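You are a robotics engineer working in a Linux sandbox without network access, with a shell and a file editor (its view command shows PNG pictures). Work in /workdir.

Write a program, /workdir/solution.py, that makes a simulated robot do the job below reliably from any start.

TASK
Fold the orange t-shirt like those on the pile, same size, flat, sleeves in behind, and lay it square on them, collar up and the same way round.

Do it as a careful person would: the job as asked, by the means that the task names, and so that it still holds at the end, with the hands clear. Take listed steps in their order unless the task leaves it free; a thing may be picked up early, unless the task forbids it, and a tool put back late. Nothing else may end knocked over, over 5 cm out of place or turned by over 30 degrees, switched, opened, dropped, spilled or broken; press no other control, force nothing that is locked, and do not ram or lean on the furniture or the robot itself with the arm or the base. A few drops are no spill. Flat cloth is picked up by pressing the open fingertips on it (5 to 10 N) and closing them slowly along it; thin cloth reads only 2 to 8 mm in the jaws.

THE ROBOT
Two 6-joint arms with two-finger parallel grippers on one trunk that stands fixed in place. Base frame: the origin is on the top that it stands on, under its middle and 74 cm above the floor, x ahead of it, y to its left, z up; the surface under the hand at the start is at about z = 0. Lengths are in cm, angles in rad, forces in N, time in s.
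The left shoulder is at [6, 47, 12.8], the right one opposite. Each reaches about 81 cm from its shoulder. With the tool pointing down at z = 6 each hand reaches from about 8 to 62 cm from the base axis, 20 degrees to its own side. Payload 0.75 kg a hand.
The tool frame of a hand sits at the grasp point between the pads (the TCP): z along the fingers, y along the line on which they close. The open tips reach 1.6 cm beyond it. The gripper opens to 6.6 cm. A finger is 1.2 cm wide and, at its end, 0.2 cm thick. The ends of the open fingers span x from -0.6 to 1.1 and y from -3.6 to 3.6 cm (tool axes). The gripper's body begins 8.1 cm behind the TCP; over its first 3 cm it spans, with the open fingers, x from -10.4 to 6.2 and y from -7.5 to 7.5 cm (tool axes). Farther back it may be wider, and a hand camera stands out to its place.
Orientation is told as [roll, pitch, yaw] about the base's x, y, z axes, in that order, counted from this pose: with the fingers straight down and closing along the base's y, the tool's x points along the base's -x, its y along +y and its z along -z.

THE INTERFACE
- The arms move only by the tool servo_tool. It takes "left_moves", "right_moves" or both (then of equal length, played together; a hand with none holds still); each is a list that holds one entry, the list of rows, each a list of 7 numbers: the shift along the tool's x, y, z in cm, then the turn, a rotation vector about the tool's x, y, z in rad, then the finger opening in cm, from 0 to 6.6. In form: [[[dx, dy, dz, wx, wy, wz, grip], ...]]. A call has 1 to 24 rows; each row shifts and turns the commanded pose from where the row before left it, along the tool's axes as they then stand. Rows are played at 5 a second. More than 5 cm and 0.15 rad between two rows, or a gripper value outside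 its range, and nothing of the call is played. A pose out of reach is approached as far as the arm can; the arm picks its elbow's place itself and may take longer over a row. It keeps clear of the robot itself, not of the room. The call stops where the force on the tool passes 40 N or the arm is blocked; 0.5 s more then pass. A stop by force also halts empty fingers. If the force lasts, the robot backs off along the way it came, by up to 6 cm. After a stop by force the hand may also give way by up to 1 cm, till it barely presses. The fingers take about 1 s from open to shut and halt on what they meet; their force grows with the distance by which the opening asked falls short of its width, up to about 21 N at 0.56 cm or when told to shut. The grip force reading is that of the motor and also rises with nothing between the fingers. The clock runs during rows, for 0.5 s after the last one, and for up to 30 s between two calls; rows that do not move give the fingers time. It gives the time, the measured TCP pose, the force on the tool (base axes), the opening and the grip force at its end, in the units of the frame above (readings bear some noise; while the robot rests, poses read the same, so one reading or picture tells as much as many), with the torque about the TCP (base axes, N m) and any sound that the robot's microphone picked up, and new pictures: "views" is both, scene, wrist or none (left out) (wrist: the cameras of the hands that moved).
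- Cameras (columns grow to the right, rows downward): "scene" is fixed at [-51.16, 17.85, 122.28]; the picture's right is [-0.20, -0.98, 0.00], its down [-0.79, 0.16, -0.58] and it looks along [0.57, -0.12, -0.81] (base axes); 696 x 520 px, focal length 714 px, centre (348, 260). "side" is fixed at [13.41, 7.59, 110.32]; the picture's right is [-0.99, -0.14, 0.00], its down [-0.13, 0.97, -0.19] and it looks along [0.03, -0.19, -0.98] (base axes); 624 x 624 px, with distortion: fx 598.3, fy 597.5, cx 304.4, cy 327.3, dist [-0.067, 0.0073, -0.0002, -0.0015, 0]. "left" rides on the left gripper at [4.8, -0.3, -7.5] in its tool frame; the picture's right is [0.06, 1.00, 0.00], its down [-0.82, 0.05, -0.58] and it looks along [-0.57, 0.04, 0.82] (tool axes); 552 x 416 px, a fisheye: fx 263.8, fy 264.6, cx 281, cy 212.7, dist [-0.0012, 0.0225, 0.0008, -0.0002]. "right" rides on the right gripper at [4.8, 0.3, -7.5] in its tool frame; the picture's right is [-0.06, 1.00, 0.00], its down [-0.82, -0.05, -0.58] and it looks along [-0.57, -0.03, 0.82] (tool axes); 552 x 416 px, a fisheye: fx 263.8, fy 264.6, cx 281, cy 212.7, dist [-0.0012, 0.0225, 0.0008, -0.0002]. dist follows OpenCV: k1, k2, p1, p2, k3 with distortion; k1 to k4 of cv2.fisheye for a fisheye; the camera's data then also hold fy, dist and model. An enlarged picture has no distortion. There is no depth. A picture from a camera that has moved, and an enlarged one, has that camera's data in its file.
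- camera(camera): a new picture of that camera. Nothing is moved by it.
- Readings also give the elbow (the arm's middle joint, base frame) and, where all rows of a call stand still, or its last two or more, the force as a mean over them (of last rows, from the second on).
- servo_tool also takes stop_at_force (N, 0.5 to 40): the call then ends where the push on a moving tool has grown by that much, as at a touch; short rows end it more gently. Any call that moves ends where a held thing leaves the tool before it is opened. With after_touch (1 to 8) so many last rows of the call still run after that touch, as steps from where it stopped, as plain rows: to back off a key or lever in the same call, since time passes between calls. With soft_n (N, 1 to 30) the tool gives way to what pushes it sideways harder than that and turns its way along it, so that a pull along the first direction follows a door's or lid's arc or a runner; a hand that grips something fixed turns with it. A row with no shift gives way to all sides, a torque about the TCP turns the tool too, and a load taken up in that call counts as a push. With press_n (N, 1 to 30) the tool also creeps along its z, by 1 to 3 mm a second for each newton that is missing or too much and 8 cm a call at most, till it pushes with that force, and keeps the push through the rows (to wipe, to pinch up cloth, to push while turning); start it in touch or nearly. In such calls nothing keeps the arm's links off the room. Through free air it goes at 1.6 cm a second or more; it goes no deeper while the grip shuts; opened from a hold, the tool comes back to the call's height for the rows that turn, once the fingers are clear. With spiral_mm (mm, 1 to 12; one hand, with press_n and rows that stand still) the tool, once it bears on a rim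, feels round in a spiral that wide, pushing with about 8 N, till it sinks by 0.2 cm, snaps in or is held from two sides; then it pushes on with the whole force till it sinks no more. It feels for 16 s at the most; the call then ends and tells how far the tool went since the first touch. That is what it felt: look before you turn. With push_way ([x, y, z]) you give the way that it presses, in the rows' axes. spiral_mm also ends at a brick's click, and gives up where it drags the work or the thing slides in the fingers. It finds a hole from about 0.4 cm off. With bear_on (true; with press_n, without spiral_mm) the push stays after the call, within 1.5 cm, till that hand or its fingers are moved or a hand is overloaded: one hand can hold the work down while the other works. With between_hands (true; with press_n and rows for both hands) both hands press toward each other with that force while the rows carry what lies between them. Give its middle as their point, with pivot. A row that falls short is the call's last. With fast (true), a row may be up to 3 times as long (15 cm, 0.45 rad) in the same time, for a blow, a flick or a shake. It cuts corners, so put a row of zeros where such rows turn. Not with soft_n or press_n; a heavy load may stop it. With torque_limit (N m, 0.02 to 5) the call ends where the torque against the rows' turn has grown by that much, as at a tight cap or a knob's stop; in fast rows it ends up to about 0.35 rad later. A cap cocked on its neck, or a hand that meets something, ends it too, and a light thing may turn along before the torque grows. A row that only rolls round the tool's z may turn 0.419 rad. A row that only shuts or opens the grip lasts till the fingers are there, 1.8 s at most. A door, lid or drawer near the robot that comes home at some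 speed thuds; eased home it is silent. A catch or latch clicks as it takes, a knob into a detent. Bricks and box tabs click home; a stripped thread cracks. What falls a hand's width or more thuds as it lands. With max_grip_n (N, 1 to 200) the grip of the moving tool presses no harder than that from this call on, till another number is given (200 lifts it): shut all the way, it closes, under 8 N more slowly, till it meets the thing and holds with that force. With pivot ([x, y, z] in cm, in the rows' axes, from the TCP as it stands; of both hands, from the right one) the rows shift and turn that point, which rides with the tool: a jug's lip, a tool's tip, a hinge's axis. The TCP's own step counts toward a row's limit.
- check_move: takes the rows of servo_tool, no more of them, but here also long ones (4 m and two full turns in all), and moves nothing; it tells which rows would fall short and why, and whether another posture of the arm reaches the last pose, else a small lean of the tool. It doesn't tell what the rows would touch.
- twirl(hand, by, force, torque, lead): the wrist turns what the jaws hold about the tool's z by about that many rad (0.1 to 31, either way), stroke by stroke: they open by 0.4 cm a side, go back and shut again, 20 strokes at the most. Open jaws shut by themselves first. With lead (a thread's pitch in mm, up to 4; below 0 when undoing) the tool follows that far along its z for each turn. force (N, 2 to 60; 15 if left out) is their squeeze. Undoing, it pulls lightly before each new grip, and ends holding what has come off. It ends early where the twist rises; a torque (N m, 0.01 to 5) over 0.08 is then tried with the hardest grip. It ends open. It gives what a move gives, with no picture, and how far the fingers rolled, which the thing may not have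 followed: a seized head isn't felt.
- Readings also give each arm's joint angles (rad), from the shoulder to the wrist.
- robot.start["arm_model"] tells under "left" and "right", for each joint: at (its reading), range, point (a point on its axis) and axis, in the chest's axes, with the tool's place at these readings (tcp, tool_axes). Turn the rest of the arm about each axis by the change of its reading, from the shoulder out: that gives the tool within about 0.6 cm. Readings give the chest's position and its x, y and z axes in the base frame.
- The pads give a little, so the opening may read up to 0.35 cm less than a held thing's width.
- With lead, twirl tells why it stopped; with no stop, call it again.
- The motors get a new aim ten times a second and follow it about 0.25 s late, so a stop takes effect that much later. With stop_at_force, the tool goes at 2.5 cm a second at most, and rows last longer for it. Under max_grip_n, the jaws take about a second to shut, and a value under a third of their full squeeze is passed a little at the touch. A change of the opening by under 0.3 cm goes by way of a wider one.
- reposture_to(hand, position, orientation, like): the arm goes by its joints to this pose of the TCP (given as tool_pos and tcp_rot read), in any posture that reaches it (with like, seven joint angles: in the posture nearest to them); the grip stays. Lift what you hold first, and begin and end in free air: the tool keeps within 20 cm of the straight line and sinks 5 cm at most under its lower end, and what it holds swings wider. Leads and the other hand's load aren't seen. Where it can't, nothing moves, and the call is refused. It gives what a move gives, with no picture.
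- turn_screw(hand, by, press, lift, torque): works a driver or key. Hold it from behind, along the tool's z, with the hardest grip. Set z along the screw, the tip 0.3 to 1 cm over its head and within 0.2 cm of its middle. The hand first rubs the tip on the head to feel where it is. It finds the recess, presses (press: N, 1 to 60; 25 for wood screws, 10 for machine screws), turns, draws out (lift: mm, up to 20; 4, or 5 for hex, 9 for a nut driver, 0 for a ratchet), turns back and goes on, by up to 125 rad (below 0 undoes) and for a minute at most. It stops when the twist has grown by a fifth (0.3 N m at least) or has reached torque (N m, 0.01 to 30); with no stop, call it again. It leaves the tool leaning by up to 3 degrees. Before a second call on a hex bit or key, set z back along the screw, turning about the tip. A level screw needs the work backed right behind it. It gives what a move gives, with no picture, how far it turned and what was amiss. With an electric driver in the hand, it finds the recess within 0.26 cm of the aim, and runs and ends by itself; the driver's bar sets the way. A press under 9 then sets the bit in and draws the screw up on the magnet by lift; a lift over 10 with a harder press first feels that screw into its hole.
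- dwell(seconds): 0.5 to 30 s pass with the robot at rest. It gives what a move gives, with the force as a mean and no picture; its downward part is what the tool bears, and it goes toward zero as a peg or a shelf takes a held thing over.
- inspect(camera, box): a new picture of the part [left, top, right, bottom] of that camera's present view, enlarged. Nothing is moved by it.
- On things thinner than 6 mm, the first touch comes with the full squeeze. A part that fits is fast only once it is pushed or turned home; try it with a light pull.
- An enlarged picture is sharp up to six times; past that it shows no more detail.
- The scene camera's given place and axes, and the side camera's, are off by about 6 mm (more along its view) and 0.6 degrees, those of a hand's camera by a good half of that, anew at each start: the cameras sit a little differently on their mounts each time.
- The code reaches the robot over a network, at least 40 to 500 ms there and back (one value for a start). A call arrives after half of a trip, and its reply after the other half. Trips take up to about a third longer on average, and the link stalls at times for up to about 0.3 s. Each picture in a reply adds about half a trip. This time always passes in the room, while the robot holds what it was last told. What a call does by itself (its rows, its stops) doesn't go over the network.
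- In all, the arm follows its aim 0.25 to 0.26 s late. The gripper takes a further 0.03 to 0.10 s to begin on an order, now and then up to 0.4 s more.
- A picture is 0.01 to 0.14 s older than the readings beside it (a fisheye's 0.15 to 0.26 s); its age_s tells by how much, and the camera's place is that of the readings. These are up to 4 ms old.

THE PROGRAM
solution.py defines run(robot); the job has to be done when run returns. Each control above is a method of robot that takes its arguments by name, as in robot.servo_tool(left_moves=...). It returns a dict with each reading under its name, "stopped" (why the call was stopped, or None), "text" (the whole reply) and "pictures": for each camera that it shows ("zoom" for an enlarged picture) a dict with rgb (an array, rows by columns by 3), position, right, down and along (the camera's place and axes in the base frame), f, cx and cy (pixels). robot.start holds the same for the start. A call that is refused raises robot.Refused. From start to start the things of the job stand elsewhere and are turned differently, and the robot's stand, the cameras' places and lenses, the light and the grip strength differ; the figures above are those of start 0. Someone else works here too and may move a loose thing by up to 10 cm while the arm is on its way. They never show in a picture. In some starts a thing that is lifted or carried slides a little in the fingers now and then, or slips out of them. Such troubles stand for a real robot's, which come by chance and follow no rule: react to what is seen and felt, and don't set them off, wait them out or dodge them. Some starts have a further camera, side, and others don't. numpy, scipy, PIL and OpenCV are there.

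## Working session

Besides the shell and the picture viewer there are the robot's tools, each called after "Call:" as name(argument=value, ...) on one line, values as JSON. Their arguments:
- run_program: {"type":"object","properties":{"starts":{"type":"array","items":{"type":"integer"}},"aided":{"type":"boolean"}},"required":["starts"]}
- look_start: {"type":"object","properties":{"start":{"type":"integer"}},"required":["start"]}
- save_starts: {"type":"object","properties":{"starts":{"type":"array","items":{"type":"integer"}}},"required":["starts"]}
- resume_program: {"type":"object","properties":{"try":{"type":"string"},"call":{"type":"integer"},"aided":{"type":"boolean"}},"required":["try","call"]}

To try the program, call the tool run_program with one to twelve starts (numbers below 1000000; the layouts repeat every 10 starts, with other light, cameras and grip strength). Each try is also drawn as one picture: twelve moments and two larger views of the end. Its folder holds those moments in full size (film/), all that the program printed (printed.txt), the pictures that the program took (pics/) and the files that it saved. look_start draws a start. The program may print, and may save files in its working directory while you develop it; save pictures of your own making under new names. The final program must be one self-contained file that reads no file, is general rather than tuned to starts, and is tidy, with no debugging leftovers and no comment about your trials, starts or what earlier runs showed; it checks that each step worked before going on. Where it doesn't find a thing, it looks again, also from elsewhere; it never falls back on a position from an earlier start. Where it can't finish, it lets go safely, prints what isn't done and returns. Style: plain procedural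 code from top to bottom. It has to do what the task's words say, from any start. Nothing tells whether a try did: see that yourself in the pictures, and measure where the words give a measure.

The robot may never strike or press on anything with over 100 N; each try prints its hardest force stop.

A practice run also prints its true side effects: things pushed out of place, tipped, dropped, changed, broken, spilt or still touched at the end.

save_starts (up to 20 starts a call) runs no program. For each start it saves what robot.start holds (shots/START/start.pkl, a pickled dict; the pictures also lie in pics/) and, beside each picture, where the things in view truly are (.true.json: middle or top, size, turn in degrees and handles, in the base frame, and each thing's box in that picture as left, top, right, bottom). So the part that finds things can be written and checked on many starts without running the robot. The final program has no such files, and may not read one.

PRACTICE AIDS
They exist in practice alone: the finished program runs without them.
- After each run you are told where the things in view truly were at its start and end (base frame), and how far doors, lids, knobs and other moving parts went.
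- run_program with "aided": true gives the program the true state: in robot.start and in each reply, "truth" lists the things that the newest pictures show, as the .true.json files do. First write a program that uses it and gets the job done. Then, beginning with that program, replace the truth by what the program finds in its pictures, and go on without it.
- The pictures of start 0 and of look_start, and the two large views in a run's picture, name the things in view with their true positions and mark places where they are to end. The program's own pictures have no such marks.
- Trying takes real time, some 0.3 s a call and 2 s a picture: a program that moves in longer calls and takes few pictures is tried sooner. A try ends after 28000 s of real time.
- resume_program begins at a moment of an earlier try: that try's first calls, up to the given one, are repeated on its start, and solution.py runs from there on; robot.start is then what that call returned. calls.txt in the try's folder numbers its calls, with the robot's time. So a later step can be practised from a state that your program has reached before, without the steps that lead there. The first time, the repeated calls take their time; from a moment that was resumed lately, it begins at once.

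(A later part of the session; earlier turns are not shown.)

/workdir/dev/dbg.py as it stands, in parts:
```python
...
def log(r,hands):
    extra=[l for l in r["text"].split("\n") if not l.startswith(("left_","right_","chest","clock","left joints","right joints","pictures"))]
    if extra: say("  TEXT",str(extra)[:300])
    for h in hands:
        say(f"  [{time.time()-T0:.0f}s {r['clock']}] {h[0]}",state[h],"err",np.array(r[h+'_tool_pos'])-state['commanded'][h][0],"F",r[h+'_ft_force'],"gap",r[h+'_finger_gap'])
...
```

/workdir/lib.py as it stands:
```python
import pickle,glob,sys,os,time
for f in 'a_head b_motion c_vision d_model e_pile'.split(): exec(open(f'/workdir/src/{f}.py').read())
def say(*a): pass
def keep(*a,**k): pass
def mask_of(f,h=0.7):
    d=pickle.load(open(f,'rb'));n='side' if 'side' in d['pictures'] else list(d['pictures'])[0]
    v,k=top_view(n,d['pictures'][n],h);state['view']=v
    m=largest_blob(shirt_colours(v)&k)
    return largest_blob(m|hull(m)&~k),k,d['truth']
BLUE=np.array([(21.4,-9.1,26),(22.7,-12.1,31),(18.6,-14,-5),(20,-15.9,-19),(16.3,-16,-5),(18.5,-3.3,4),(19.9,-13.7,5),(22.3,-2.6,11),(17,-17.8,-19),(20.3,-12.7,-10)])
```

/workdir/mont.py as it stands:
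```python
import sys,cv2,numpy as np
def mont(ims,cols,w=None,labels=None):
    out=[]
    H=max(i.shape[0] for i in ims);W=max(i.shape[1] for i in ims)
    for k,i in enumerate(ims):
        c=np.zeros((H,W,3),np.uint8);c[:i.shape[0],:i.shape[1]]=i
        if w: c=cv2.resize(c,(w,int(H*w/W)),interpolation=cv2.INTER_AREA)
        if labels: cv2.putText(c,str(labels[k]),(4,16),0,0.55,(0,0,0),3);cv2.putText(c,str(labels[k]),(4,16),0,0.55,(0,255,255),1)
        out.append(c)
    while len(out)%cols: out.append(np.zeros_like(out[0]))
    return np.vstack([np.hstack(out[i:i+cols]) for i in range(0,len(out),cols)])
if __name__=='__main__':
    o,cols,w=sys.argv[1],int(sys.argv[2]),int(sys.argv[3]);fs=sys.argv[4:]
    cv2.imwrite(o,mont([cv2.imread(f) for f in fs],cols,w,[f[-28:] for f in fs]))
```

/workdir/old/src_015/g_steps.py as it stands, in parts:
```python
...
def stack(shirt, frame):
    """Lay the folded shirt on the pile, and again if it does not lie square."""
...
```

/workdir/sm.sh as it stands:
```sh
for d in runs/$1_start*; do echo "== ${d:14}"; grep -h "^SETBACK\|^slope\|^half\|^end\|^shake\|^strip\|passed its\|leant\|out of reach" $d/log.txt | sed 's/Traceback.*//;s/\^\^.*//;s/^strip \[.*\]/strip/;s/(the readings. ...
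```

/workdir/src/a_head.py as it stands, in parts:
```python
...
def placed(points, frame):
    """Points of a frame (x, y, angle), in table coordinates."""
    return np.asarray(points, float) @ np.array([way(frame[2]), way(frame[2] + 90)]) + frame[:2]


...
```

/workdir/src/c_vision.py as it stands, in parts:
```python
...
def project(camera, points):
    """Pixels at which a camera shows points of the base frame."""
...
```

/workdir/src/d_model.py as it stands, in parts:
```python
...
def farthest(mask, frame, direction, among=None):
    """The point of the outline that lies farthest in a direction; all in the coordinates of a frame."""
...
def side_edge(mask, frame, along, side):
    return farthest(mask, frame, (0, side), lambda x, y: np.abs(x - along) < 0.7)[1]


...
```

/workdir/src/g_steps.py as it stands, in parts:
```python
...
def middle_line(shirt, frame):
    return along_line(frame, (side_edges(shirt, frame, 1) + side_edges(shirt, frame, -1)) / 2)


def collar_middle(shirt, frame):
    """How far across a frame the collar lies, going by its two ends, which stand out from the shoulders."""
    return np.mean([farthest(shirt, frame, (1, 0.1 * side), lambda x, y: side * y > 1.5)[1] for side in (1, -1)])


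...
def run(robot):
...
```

```bash
cd /workdir; bash sm.sh 019 200 | sed 's/slope [-0-9.]*;//g; s/;shake/\n   shake/g'
```

```text
== 200
shake ['left'] True;strip 1.1 -0.2;half [45.5, 10.6, -26.6] 22.8 20.3 fill 84.8;end [0.6, -0.3] 0.9 23.9 21.6 fill 84.9 edges [[1.3, 1.1], [0.3, 1.6]] collar -3.3;SETBACK the fold came loose on the way to the pile 
   shake ['left'] False;strip -0.1 0.6;half [45.9, 9.3, -30.8] 24.3 20.8 fill 84.6;end [0.1, 0.2] -4.2 24.3 21.9 fill 89.7 edges [[1.3, 1.6], [0.7, 1.7]] collar -1.2;SETBACK the fold came loose on the way to the pile 
   shake ['left'] False;SETBACK the shirt did not open out on its front 
   shake ['left'] False;strip -0.6 0.5;half [45.1, 10.0, -22.8] 22.3 20.3 fill 87.1;end [1.0, 0.0] -0.8 23.6 21.9 fill 89.3 edges [[1.7, 1.5], [-0.4, 1.6]] collar -0.7;SETBACK the fold came loose on the way to the pile ;
== 201
shake ['left'] True;strip 0.6 1.7;  TEXT ['stops so far: 1, the hardest at 44 N', 'stopped in row 3 (left hand): the force on the tool passed its limit at 44 N ;half [45.7, 6.8, -35.7] 23.8 18.9 fill 83.8;end [-0.4, 0.5] 1.7 23.6 21.7 fill 85.9 edges [[0.1, 1.9], [0.8, 0.6]] collar -0.2;SETBACK the fold came loose on the way to the pile 
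   shake ['left'] False;SETBACK the shirt did not open out on its front 
   shake ['left'] False;SETBACK the shirt did not open out on its front 
   shake ['left'] False;SETBACK the shirt did not open out on its front 
   shake ['left'] True;SETBACK the shirt did not open out on its front 
   shake ['left'] True;SETBACK the shirt did not open out on its front 
   shake ['left'] False;strip -0.6 0.4;SETBACK the shirt does not lie where it should                  ~~~~~~~~~~~~;
== 202
shake ['left'] True;strip -0.8 0.7;half [44.2, 4.6, -28.7] 23.1 19.3 fill 88.4;end [0.7, 0.3] -3.3 23.7 21.4 fill 84.8 edges [[1.4, 1.3], [-0.1, 1.4]] collar -1.0;SETBACK the fold came loose on the way to the pile 
   shake ['left'] False;strip 0.0 0.3;half [44.6, 6.3, -28.6] 24.2 21.0 fill 82.2;end [-0.0, 0.3] -7.2 23.9 22.3 fill 82.8 edges [[0.7, 1.4], [0.8, 2.0]] collar -3.0;SETBACK the fold came loose on the way to the pile 
   shake ['left'] False;SETBACK the shirt did not open out on its front 
   shake ['left'] True;SETBACK the shirt lies out of reach ;    raise Setback("the shirt lies out of reach");<run_path>.Setback: the shirt lies out of reach
   shake ['left'] True;SETBACK the shirt did not open out on its front 
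   shake ['left'] False;SETBACK no sleeve came free ;
== 203
shake ['left'] True;strip -0.4 0.4;SETBACK the shirt does not lie where it should                  ~~~~~~~~~~~~
   shake ['left'] False;SETBACK no sleeve came free 
   shake ['left'] True;strip 1.0 0.8;half [42.6, 1.4, -24.6] 23.2 18.6 fill 85.2;end [0.2, 0.2] 12.5 24.0 19.5 fill 85.3 edges [[1.4, 1.7], [0.4, -0.4]] collar 1.4;SETBACK the fold came loose on the way to the pile 
   shake ['left'] False;SETBACK the shirt did not open out on its front 
   shake ['left'] False;SETBACK the shirt did not open out on its front 
   shake ['left'] False;SETBACK the shirt did not open out on its front ;
== 204
shake ['left'] True;SETBACK the cloth slipped out of the fingers y", line 789, in lay_in_front
   shake ['left'] False;SETBACK the shirt did not open out on its front 
   shake ['left'] False;SETBACK the shirt did not open out on its front 
   shake ['left'] True;SETBACK the shirt lies out of reach ution.py", line 1125, in run;    raise Setback("the shirt lies out of reach");<run_path>.Setback: the shirt lies out of reach
   shake ['left'] True;SETBACK the shirt did not open out on its front 
   shake ['left'] True;  TEXT ['stops so far: 1, the hardest at 40 N', 'stopped in row 3 (right hand): the force on the tool passed its limit at 40 N ;strip 2.0 1.5;half [44.9, 2.1, -30.1] 24.1 20.8 fill 84.8;end [0.0, -0.0] 2.1 24.3 20.0 fill 90.2 edges [[1.1, 0.6], [0.9, 0.4]] collar -1.4;
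== 205
shake ['left'] True;strip -2.0 -1.8;half [47.3, 13.9, -21.1] 22.7 20.3 fill 87.6;end [0.1, -0.7] -4.1 23.2 20.8 fill 87.8 edges [[0.2, 0.2], [0.1, 2.1]] collar 1.0;
== 206
shake ['left'] True;strip -0.7 -0.5;half [46.6, 10.4, -22.4] 22.0 18.8 fill 83.9;end [0.4, 0.2] -1.8 22.4 20.0 fill 90.6 edges [[0.5, 0.5], [-0.4, 0.5]] collar -1.4;
== 207
shake ['left'] True;strip 1.8 1.5;half [47.3, 13.9, -28.7] 23.0 18.9 fill 86.7;end [-1.1, -1.6] -5.2 23.1 19.5 fill 88.8 edges [[-0.6, -1.4], [1.0, 2.6]] collar -0.0;SETBACK the shirt does not lie square on the pile 
   shake ['left'] False;SETBACK the shirt did not open out on its front ;  TEXT ['stops so far: 1, the hardest at 40 N', 'stopped in row 5 (left hand): the force on the tool passed its limit at 40 N 
   shake ['left'] False;strip 0.2 0.5;half [47.1, 13.1, -27.1] 24.1 20.0 fill 86.2;end [-0.4, -0.5] -8.5 24.2 21.5 fill 86.5 edges [[0.7, 0.4], [1.1, 2.4]] collar -1.2;SETBACK the fold came loose on the way to the pile 
   shake ['left'] False;SETBACK the shirt did not open out on its front 
   shake ['left'] False;SETBACK the cloth slipped out of the fingers y", line 789, in lay_in_front
   shake ['left'] False;strip -0.3 -0.4;half [46.7, 11.8, -36.4] 22.4 20.1 fill 86.0;end [-0.5, -1.2] 2.1 22.4 20.8 fill 84.6 edges [[-0.5, 0.1], [0.3, 2.1]] collar 1.6;SETBACK the fold came loose on the way to the pile ;
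== 208
shake ['left'] True;strip -2.0 -1.4;half [43.8, 1.8, -32.3] 23.3 18.6 fill 86.6;end [-0.0, 1.0] -4.2 23.1 19.9 fill 89.4 edges [[0.6, 0.9], [0.4, -0.3]] collar 1.3;
== 209
shake ['left'] True;strip -0.4 -0.1;half [44.0, 7.6, -26.6] 23.0 19.8 fill 84.4;end [0.1, -0.2] -0.5 23.3 20.7 fill 85.7 edges [[0.4, 0.8], [0.1, 1.1]] collar -1.5;
== 210
shake ['left'] True;strip 0.9 1.1;half [48.8, 10.7, -26.6] 25.4 20.7 fill 83.7;end [-0.1, 0.2] -3.4 24.9 21.7 fill 87.4 edges [[1.1, 1.5], [0.9, 1.5]] collar -2.2;SETBACK the fold came loose on the way to the pile 
   shake ['left'] False;strip -0.5 -0.6;half [49.3, 14.6, -5.9] 22.1 18.6 fill 87.7;end [1.0, 0.9] 4.2 23.1 19.4 fill 92.8 edges [[1.6, 1.7], [-0.5, -0.2]] collar -1.5;
== 211
shake ['left'] True;SETBACK the shirt did not open out on its front 
   shake ['left'] False;strip -1.2 0.5;half [43.8, 10.6, -23.2] 21.7 20.5 fill 86.1;end [0.6, 0.1] -3.3 22.6 20.2 fill 87.6 edges [[1.2, 0.8], [-0.4, 0.8]] collar 1.7;
```

```bash
cd /workdir; cat hv.py sv.py; ls runs/019_start*/s*_zend.pkl | wc -l;  BOX="(-16,16,-15,15)" OUT=v/c.png python3 sv.py 7 9 runs/019_start*/s*_zend.pkl
```

```text
"""halves in the swing's frame, with numbers"""
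from lib import *
from mont import mont
import sv
exec(open('src/f_hands.py').read());exec(open('src/g_steps.py').read())
ims=[];Ls=[]
for f in sorted(glob.glob(f'runs/{sys.argv[1]}_start*/s*_zhalf.pkl')):
    d=os.path.dirname(f);log=open(d+'/log.txt').read()
    if 'variant -1' in log or 'variant 0.1' in log: continue
    z=[x for x in sorted(glob.glob(d+'/s*_zstrip.pkl')) if x<f][-1]
    g=[x for x in sorted(glob.glob(d+'/s*_side.pkl')) if x<z][-1];m,k,t0=mask_of(g);fr=middle_line(m,sv.frame_of(z)[0])
    top=farthest(m,fr,(1,0))[0]
    h=[x for x in sorted(glob.glob(d+'/s*_half.pkl')) if x<f][-1];m2,k,t=mask_of(h,1.5)
    ys=np.arange(-6,6.1,1.);sl,c=np.polyfit(ys,[top_edge(m2,fr,y) for y in ys],1)
    E=np.array([[side_edge(m2,fr,c-a,s) for a in(3,9,15)] for s in(1,-1)])
    seg=log[:log.index('#'+os.path.basename(f)[1:3])];p=re.findall(r'^pinched at (.*) crease',seg,re.M)[-1];sh=re.findall(r'^shift \w+ (\[.*?\])',seg,re.M)[-2:]
    seg=seg[seg.index('#'+os.path.basename(z)[1:3]):]
    print(f[5:8],f[14:-14],'hovers',seg.count('hover'),p,'top',round(top,1),*sh,'crease',round(top-c,1),'ang',round(np.degrees(sl)),'W',np.round(E[0]-E[1],1),'mid',np.round(E.mean(0),1),'neck',*[round(within(u['neck'][:2],fr)[1],1) for u in(t0,t)])
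    cam=pickle.load(open(f,'rb'))['pictures']['zoom'];res=8
    xs=0-(np.arange(32*res)+.5)/res;ys=14-(np.arange(28*res)+.5)/res
    G=placed(np.stack(np.meshgrid(xs,ys,indexing='ij'),-1),fr)
    im=cv2.remap(cam['rgb'],project(cam,np.dstack([G,np.full(G.shape[:2],1.5)])).astype(np.float32),None,cv2.INTER_CUBIC)[...,::-1].copy()
    for y in(-9,0,9): im[::8,int((14-y)*res)]=(255,255,0)
    ims.append(im);Ls.append(f[6:8]+' '+f[14:-14])
cv2.imwrite('v/a.png',mont(ims,7,None,Ls))
"""views in the shirt's frame: sv.py cols res files"""
import sys,os
from lib import *
from mont import mont
def frame_of(f):
    L=open(os.path.dirname(f)+'/log.txt').read();k='#'+os.path.basename(f)[1:3]
    key='pile' if re.search('end|scene',os.path.basename(f)) else '(?:flat|shifted)'
    return np.array(eval(re.findall(r'^'+key+r' (\[.*?\])',L[:L.index(k)+400],re.M)[-1])),key=='pile'
def show(f,res,box):
    d=pickle.load(open(f,'rb'));P=d['pictures'];c=P.get('zoom') or list(P.values())[0];fr,pile=frame_of(f)
    if pile: fr=BLUE[int(re.search(r'start(\d+)',f).group(1))%10]*1.
    xs=box[1]-(np.arange(int((box[1]-box[0])*res))+.5)/res;ys=box[3]-(np.arange(int((box[3]-box[2])*res))+.5)/res
    G=placed(np.stack(np.meshgrid(xs,ys,indexing='ij'),-1),fr)
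    uv=project(c,np.dstack([G,np.full(G.shape[:2],1.0+4.5*pile)])).astype(np.float32)
    im=cv2.remap(c['rgb'],uv,None,cv2.INTER_CUBIC)[...,::-1].copy()
    px=lambda p:(int((box[3]-p[1])*res),int((box[1]-p[0])*res))
    for x in np.arange(-22,23,2):
        for y in(-9.45,9.45):
            if not pile or abs(x)<11.5: cv2.circle(im,px((x,y)),1,(255,255,0),-1)
    if pile:
        for y in np.arange(-8,9,2):
            for x in(-11.45,11.45): cv2.circle(im,px((x,y)),1,(255,255,0),-1)
    t=d.get('truth')
    if t:
        for p,n in zip(t['own_corners']+[t['neck']],['h0','h1','s2','s3','n']):
            p=within(p[:2],fr);cv2.circle(im,px(p),2,(255,0,255),-1);cv2.putText(im,n,px(p),0,.35,(255,255,255),1)
    return im
if __name__=='__main__':
    fs=[f for f in sys.argv[3:] if '*' not in f];box=eval(os.environ.get('BOX','(-25,25,-15,15)'))
    cv2.imwrite(os.environ.get('OUT','v/a.png'),mont([show(f,float(sys.argv[2]),box) for f in fs],int(sys.argv[1]),None,[f[14:-4] for f in fs]))
18
```

View /workdir/v/c.png

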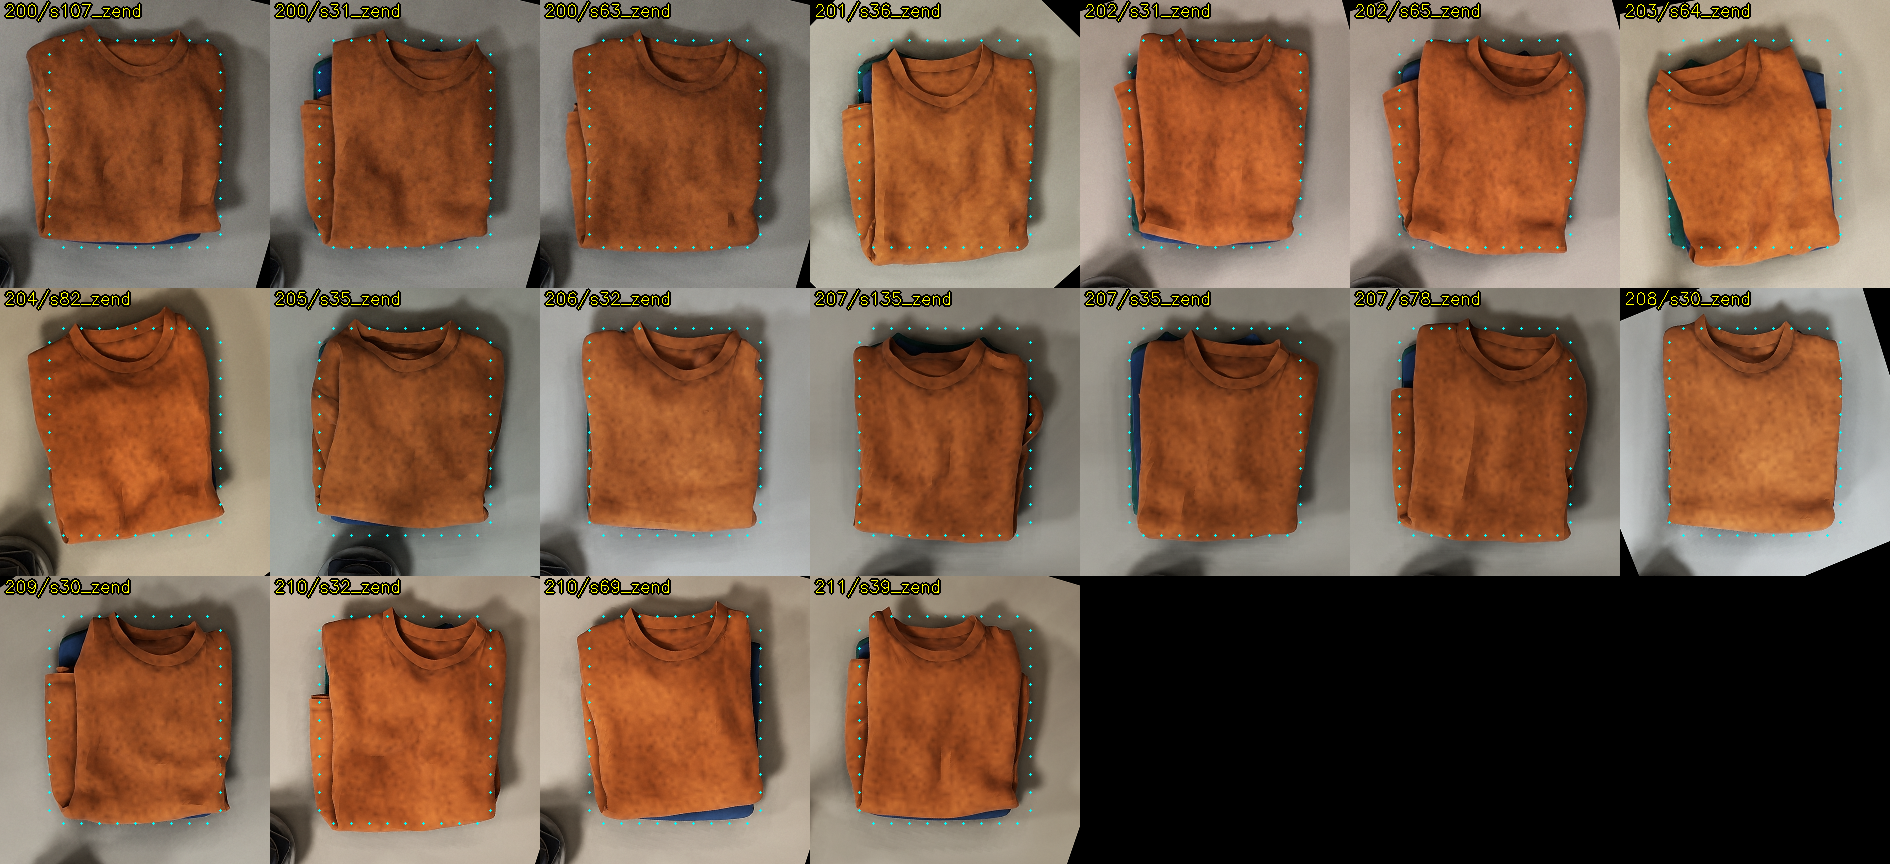

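```bash
cd /workdir; cat > chain.py <<'EOF'
"""chain.py run... : strip / half / end in one column per fold"""
from lib import *
from mont import mont
exec(open('src/f_hands.py').read());exec(open('src/g_steps.py').read())
def num(f): return int(re.match(r's(\d+)',os.path.basename(f)).group(1))
def files(d): return sorted(glob.glob(d+'/s*.pkl'),key=num)
def logged(d,f,key):
    L=open(d+'/log.txt').read();k='#%02d '%num(f)
    return np.array(eval(re.findall(r'^'+key+r' (\[.*?\])',L[:L.index(k)],re.M)[-1]))
def warp(f,fr,box,res,z):
    P=pickle.load(open(f,'rb'))['pictures'];c=P.get('zoom') or list(P.values())[0]
    xs=box[1]-(np.arange(int((box[1]-box[0])*res))+.5)/res;ys=box[3]-(np.arange(int((box[3]-box[2])*res))+.5)/res
    G=placed(np.stack(np.meshgrid(xs,ys,indexing='ij'),-1),fr)
    im=cv2.remap(c['rgb'],project(c,np.dstack([G,np.full(G.shape[:2],z)])).astype(np.float32),None,cv2.INTER_CUBIC)[...,::-1].copy()
    for y in(-9.45,9.45): im[::6,int((box[3]-y)*res)]=(255,255,0)
    return im
def chains(pat):
    for d in sorted(glob.glob(f'runs/{pat}*')):
        c={}
        for f in files(d):
            k=os.path.basename(f).split('_',1)[1][:-4]
            if k=='flat': c={}
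            c[k]=f;c.setdefault('all',[]).append(f)
            if k=='zend': yield d,dict(c)
if __name__=='__main__':
    ims=[];Ls=[];res=float(os.environ.get('RES',6.5))
    for d,c in list(x for p in sys.argv[1].split(',') for x in chains(p))[int(sys.argv[2]):int(sys.argv[3])]:
        m,_,_=mask_of(c['side']);fr=middle_line(m,logged(d,c['zstrip'],'(?:flat|shifted)'))+(0,0,180)
        ims.append(np.vstack([warp(c['zstrip'],fr,(-24,24,-14,14),res,1),warp(c['zhalf'],fr,(-1,29,-14,14),res,1.5),warp(c['zend'],logged(d,c['zend'],'pile'),(-15,15,-14,14),res,5.5)]));Ls.append(d[6:8]+' '+d[14:]+' '+str(num(c['zend'])))
    cv2.imwrite('v/a.png',mont(ims,len(ims),None,Ls))
EOF
python3 chain.py 019 0 9; cp v/a.png v/b.png; python3 chain.py 019 9 18
```

```text
(no output)
```

View /workdir/v/b.png

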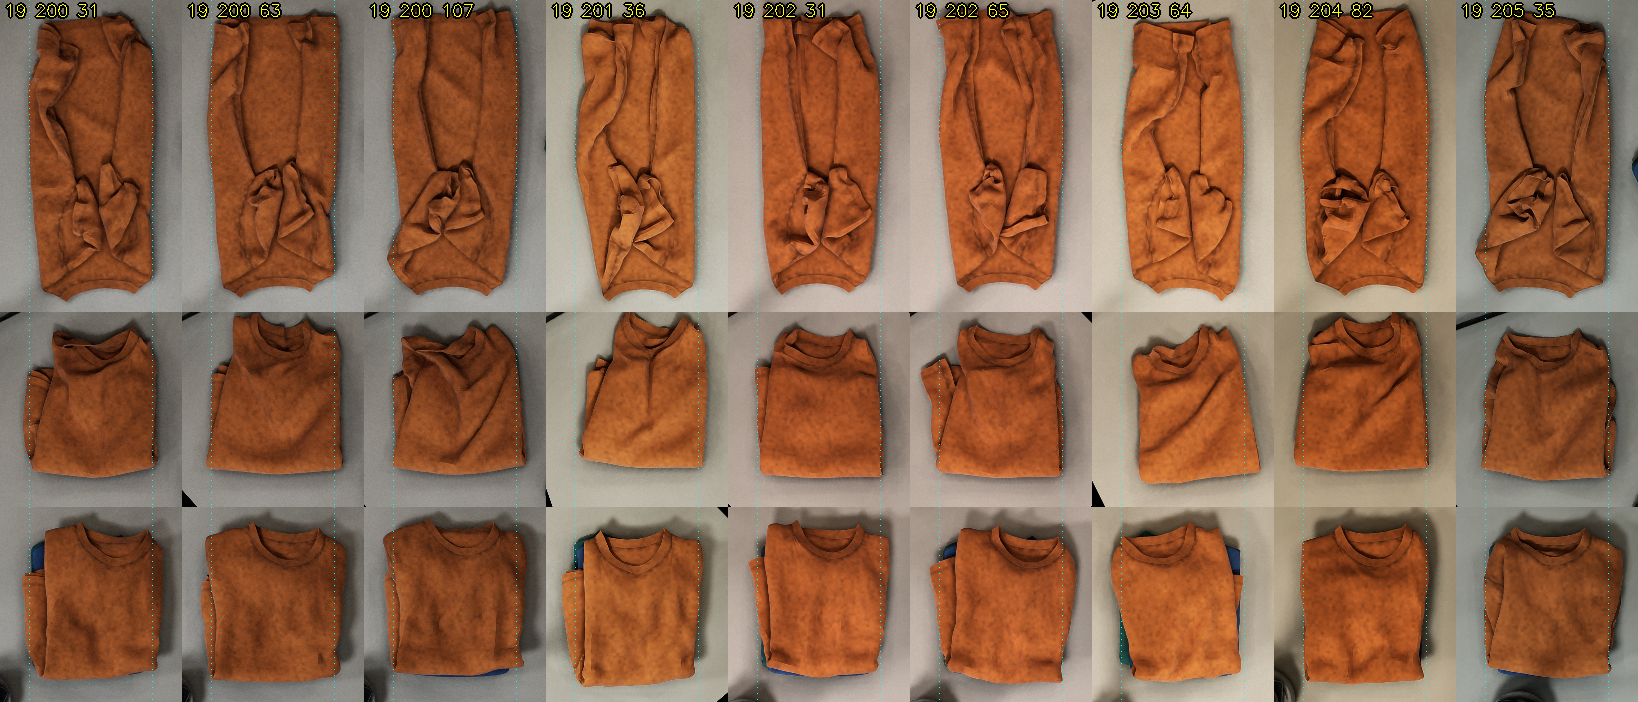

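View /workdir/v/a.png

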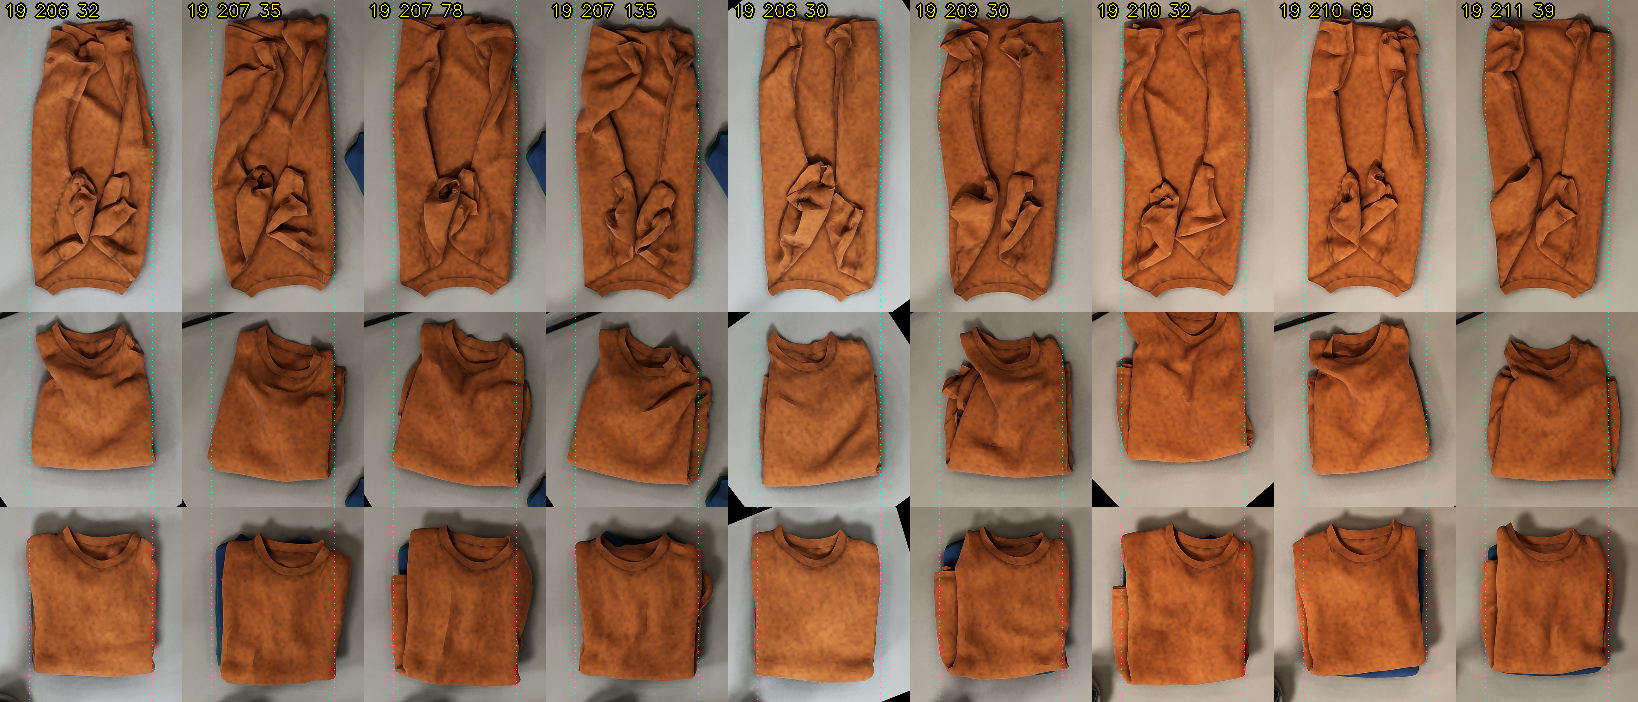

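```bash
cd /workdir; cat > reg.py <<'EOF'
from chain import *
np.set_printoptions(linewidth=220,suppress=True)
R=[]
for d,c in (x for p in sys.argv[1].split(',') for x in chains(p)):
    m,_,_=mask_of(c['side']);fr=middle_line(m,logged(d,c['zstrip'],'(?:flat|shifted)'))
    top=farthest(m,fr,(1,0))[0];xs=top-np.array([40,33,24,14,7.])
    N=np.array([side_edge(m,fr,x,1) for x in xs]);F=-np.array([side_edge(m,fr,x,-1) for x in xs]);col=collar_middle(m,fr)
    L=open(d+'/log.txt').read();e=L[L.index('#%02d '%num(c['zend'])):].split('\n')[1]
    v=[float(x) for x in re.findall(r'-?\d+\.\d',e)]
    print(d[6:8],d[14:],'%3d'%num(c['zend']),'far',F.round(1),'near',N.round(1),'col %4.1f'%col,'| c',v[:2],'ang',v[2],'L',v[3],'W',v[4],'fill',v[5])
    R.append([*F,*N,col,*v[:6]])
R=np.array(R);np.save('/tmp/R.npy',R);print(R.mean(0).round(1));print(R.std(0).round(1))
for k,n in((15,'W'),(16,'fill')): print(n,np.array([stats.spearmanr(R[:,i],R[:,k])[0] for i in range(11)]).round(2))
EOF
python3 reg.py 017,018,019; RES=5.5 python3 chain.py 018 0 12
```

```text
17 110  30 far [9.5 9.2 9.3 8.8 8.6] near [8.  9.2 9.7 8.6 7.9] col -0.6 | c [0.3, 0.6] ang -6.5 L 22.3 W 21.3 fill 85.9
17 116  36 far [9.4 9.7 9.9 9.6 9.4] near [7.2 9.8 9.9 9.3 9.1] col -0.7 | c [0.2, 0.4] ang -7.1 L 23.8 W 21.8 fill 88.8
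17 118  31 far [9.4 9.4 8.5 8.1 8. ] near [7.8 8.2 8.6 8.2 7.9] col -2.4 | c [-0.4, 0.9] ang -2.9 L 22.5 W 19.9 fill 85.4
17 119  30 far [10.5  9.7  9.5  9.2  9.2] near [6.8 9.4 9.9 9.2 8.8] col  0.6 | c [-0.2, -0.3] ang -4.9 L 22.3 W 21.2 fill 89.0
17 120  32 far [9.5 9.7 9.7 8.8 8.2] near [ 9.2 10.1  9.8  8.6  7.8] col -0.6 | c [0.4, 0.7] ang -4.3 L 23.2 W 22.2 fill 87.3
17 122  30 far [9.8 9.9 9.9 8.9 8.7] near [9.8 9.9 9.8 8.8 8.5] col  0.3 | c [-0.1, 0.0] ang -8.1 L 23.0 W 19.9 fill 90.1
18 114  32 far [8.9 9.6 9.4 9.  9. ] near [7.5 9.7 9.7 8.4 7.6] col -0.6 | c [0.2, 0.5] ang 4.4 L 23.0 W 20.0 fill 88.8
18 123  31 far [7.5 9.1 9.3 8.5 8.7] near [6.8 9.1 9.4 8.3 7.6] col -1.4 | c [0.8, 0.6] ang 0.5 L 22.1 W 18.9 fill 90.2
18 125  35 far [9.7 9.6 9.4 9.1 9. ] near [ 7.8  9.4 10.2  9.   8.3] col -0.6 | c [-0.4, 0.1] ang -2.4 L 23.1 W 19.9 fill 91.5
18 126  35 far [7.5 8.8 9.7 9.2 8.6] near [7.  8.6 9.7 8.6 7.5] col  0.0 | c [0.0, 0.5] ang 1.9 L 22.3 W 20.2 fill 90.4
18 127  34 far [8.8 8.5 9.3 9.3 9. ] near [7.9 8.8 9.4 9.1 9.1] col  1.3 | c [-0.8, -1.4] ang 4.4 L 22.5 W 19.9 fill 89.4
18 128  33 far [7.3 8.5 9.4 8.8 8.5] near [7.9 9.  9.3 8.8 8.7] col -2.1 | c [0.1, -0.0] ang -4.6 L 22.0 W 20.8 fill 88.7
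18 129  31 far [8.2 9.  9.5 8.7 9.1] near [6.5 8.5 9.5 8.6 8. ] col -0.5 | c [0.2, -0.3] ang 0.6 L 20.9 W 19.8 fill 93.2
18 130  37 far [8.5 9.9 9.4 8.4 7.9] near [9.6 9.6 9.4 8.3 8.2] col  0.2 | c [0.8, -2.6] ang -2.6 L 24.1 W 25.9 fill 79.0
18 131  39 far [7.7 8.8 9.1 8.2 8.2] near [7.9 8.6 9.4 8.3 7.7] col -1.0 | c [0.8, 0.8] ang 0.8 L 23.4 W 20.6 fill 85.5
18 132  32 far [8.5 9.5 9.6 9.2 8.9] near [9.1 9.5 9.7 9.2 9.4] col  0.6 | c [-0.5, -1.1] ang -5.1 L 23.0 W 22.6 fill 83.9
18 133  36 far [6.8 8.7 9.2 9.1 9.7] near [6.5 8.2 9.4 8.8 8.4] col -0.9 | c [0.2, 1.2] ang 0.0 L 22.5 W 20.8 fill 86.2
18 137  31 far [8.2 8.3 9.3 8.8 8.8] near [7.9 8.9 9.4 8.9 8.7] col  0.3 | c [-0.1, -1.1] ang 3.5 L 22.2 W 21.8 fill 83.8
19 200  31 far [8.3 9.7 9.5 8.9 8.2] near [8.1 9.4 9.5 9.  9.1] col  1.1 | c [0.6, -0.3] ang 0.9 L 23.9 W 21.6 fill 84.9
19 200  63 far [ 9.1  9.8 10.1  8.9  8.5] near [10.1 10.   9.7  8.9  9. ] col -0.1 | c [0.1, 0.2] ang -4.2 L 24.3 W 21.9 fill 89.7
19 200 107 far [ 9.8  9.6  9.8  8.7 10.2] near [9.1 9.6 9.5 8.7 8. ] col -0.6 | c [1.0, 0.0] ang -0.8 L 23.6 W 21.9 fill 89.3
19 201  36 far [8.6 8.  9.3 8.1 6.8] near [8.4 8.7 8.8 8.6 8.7] col  0.5 | c [-0.4, 0.5] ang 1.7 L 23.6 W 21.7 fill 85.9
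19 202  31 far [8.7 9.2 9.  8.6 8.3] near [7.1 9.  9.4 8.6 8.2] col -0.8 | c [0.7, 0.3] ang -3.3 L 23.7 W 21.4 fill 84.8
19 202  65 far [9.7 8.8 9.7 8.8 7.9] near [7.8 9.2 9.5 8.6 8.1] col  0.0 | c [-0.0, 0.3] ang -7.2 L 23.9 W 22.3 fill 82.8
19 203  64 far [7.7 8.4 9.5 8.8 8.4] near [7.4 8.6 9.2 8.8 8.6] col  0.9 | c [0.2, 0.2] ang 12.5 L 24.0 W 19.5 fill 85.3
19 204  82 far [ 7.8  9.4 10.1  9.4  9.2] near [8.1 9.4 9.8 9.6 9.2] col  1.9 | c [0.0, -0.0] ang 2.1 L 24.3 W 20.0 fill 90.2
19 205  35 far [ 7.5  9.4  9.6  8.8 11. ] near [8.7 9.2 9.6 9.2 8.8] col -2.0 | c [0.1, -0.7] ang -4.1 L 23.2 W 20.8 fill 87.8
19 206  32 far [6.2 7.5 9.2 9.2 9.3] near [6.2 7.5 9.6 9.  8.2] col -0.7 | c [0.4, 0.2] ang -1.8 L 22.4 W 20.0 fill 90.6
19 207  35 far [7.5 8.  8.8 9.1 8.1] near [8.2 8.1 9.  9.2 9.2] col  1.8 | c [-1.1, -1.6] ang -5.2 L 23.1 W 19.5 fill 88.8
19 207  78 far [8.5 9.4 9.6 8.9 8.6] near [9.  9.2 9.7 9.  8.4] col  0.2 | c [-0.4, -0.5] ang -8.5 L 24.2 W 21.5 fill 86.5
19 207 135 far [7.4 8.7 9.6 8.8 8.4] near [8.3 9.1 9.4 8.7 8.5] col -0.4 | c [-0.5, -1.2] ang 2.1 L 22.4 W 20.8 fill 84.6
19 208  30 far [8.2 9.2 9.1 8.5 8.4] near [8.9 9.1 9.1 8.6 8.6] col -2.1 | c [-0.0, 1.0] ang -4.2 L 23.1 W 19.9 fill 89.4
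19 209  30 far [9.4 9.4 9.5 8.2 8.1] near [9.5 9.8 9.4 8.4 7.9] col -0.5 | c [0.1, -0.2] ang -0.5 L 23.3 W 20.7 fill 85.7
19 210  32 far [9.3 9.3 9.6 9.2 9.5] near [ 8.8  9.5 10.   9.1  8.3] col  0.7 | c [-0.1, 0.2] ang -3.4 L 24.9 W 21.7 fill 87.4
19 210  69 far [7.7 8.9 9.1 8.8 8.9] near [7.7 8.3 9.4 8.9 8.1] col -0.5 | c [1.0, 0.9] ang 4.2 L 23.1 W 19.4 fill 92.8
19 211  39 far [ 9.6 10.1  9.3  8.9  7.9] near [9.8 9.9 9.6 8.4 7.7] col -1.3 | c [0.6, 0.1] ang -3.3 L 22.6 W 20.2 fill 87.6
[ 8.5  9.1  9.4  8.8  8.7  8.1  9.1  9.5  8.8  8.4 -0.3  0.1 -0.  -1.5 23.1 20.9 87.5]
[1.  0.6 0.3 0.4 0.7 1.  0.6 0.3 0.3 0.5 1.  0.5 0.8 4.3 0.8 1.3 2.9]
W [ 0.33  0.3   0.42  0.02 -0.08  0.41  0.49  0.31  0.1   0.16  0.12]
fill [-0.04  0.06  0.09  0.32  0.51 -0.25 -0.06  0.3   0.21 -0.06 -0.09]
```

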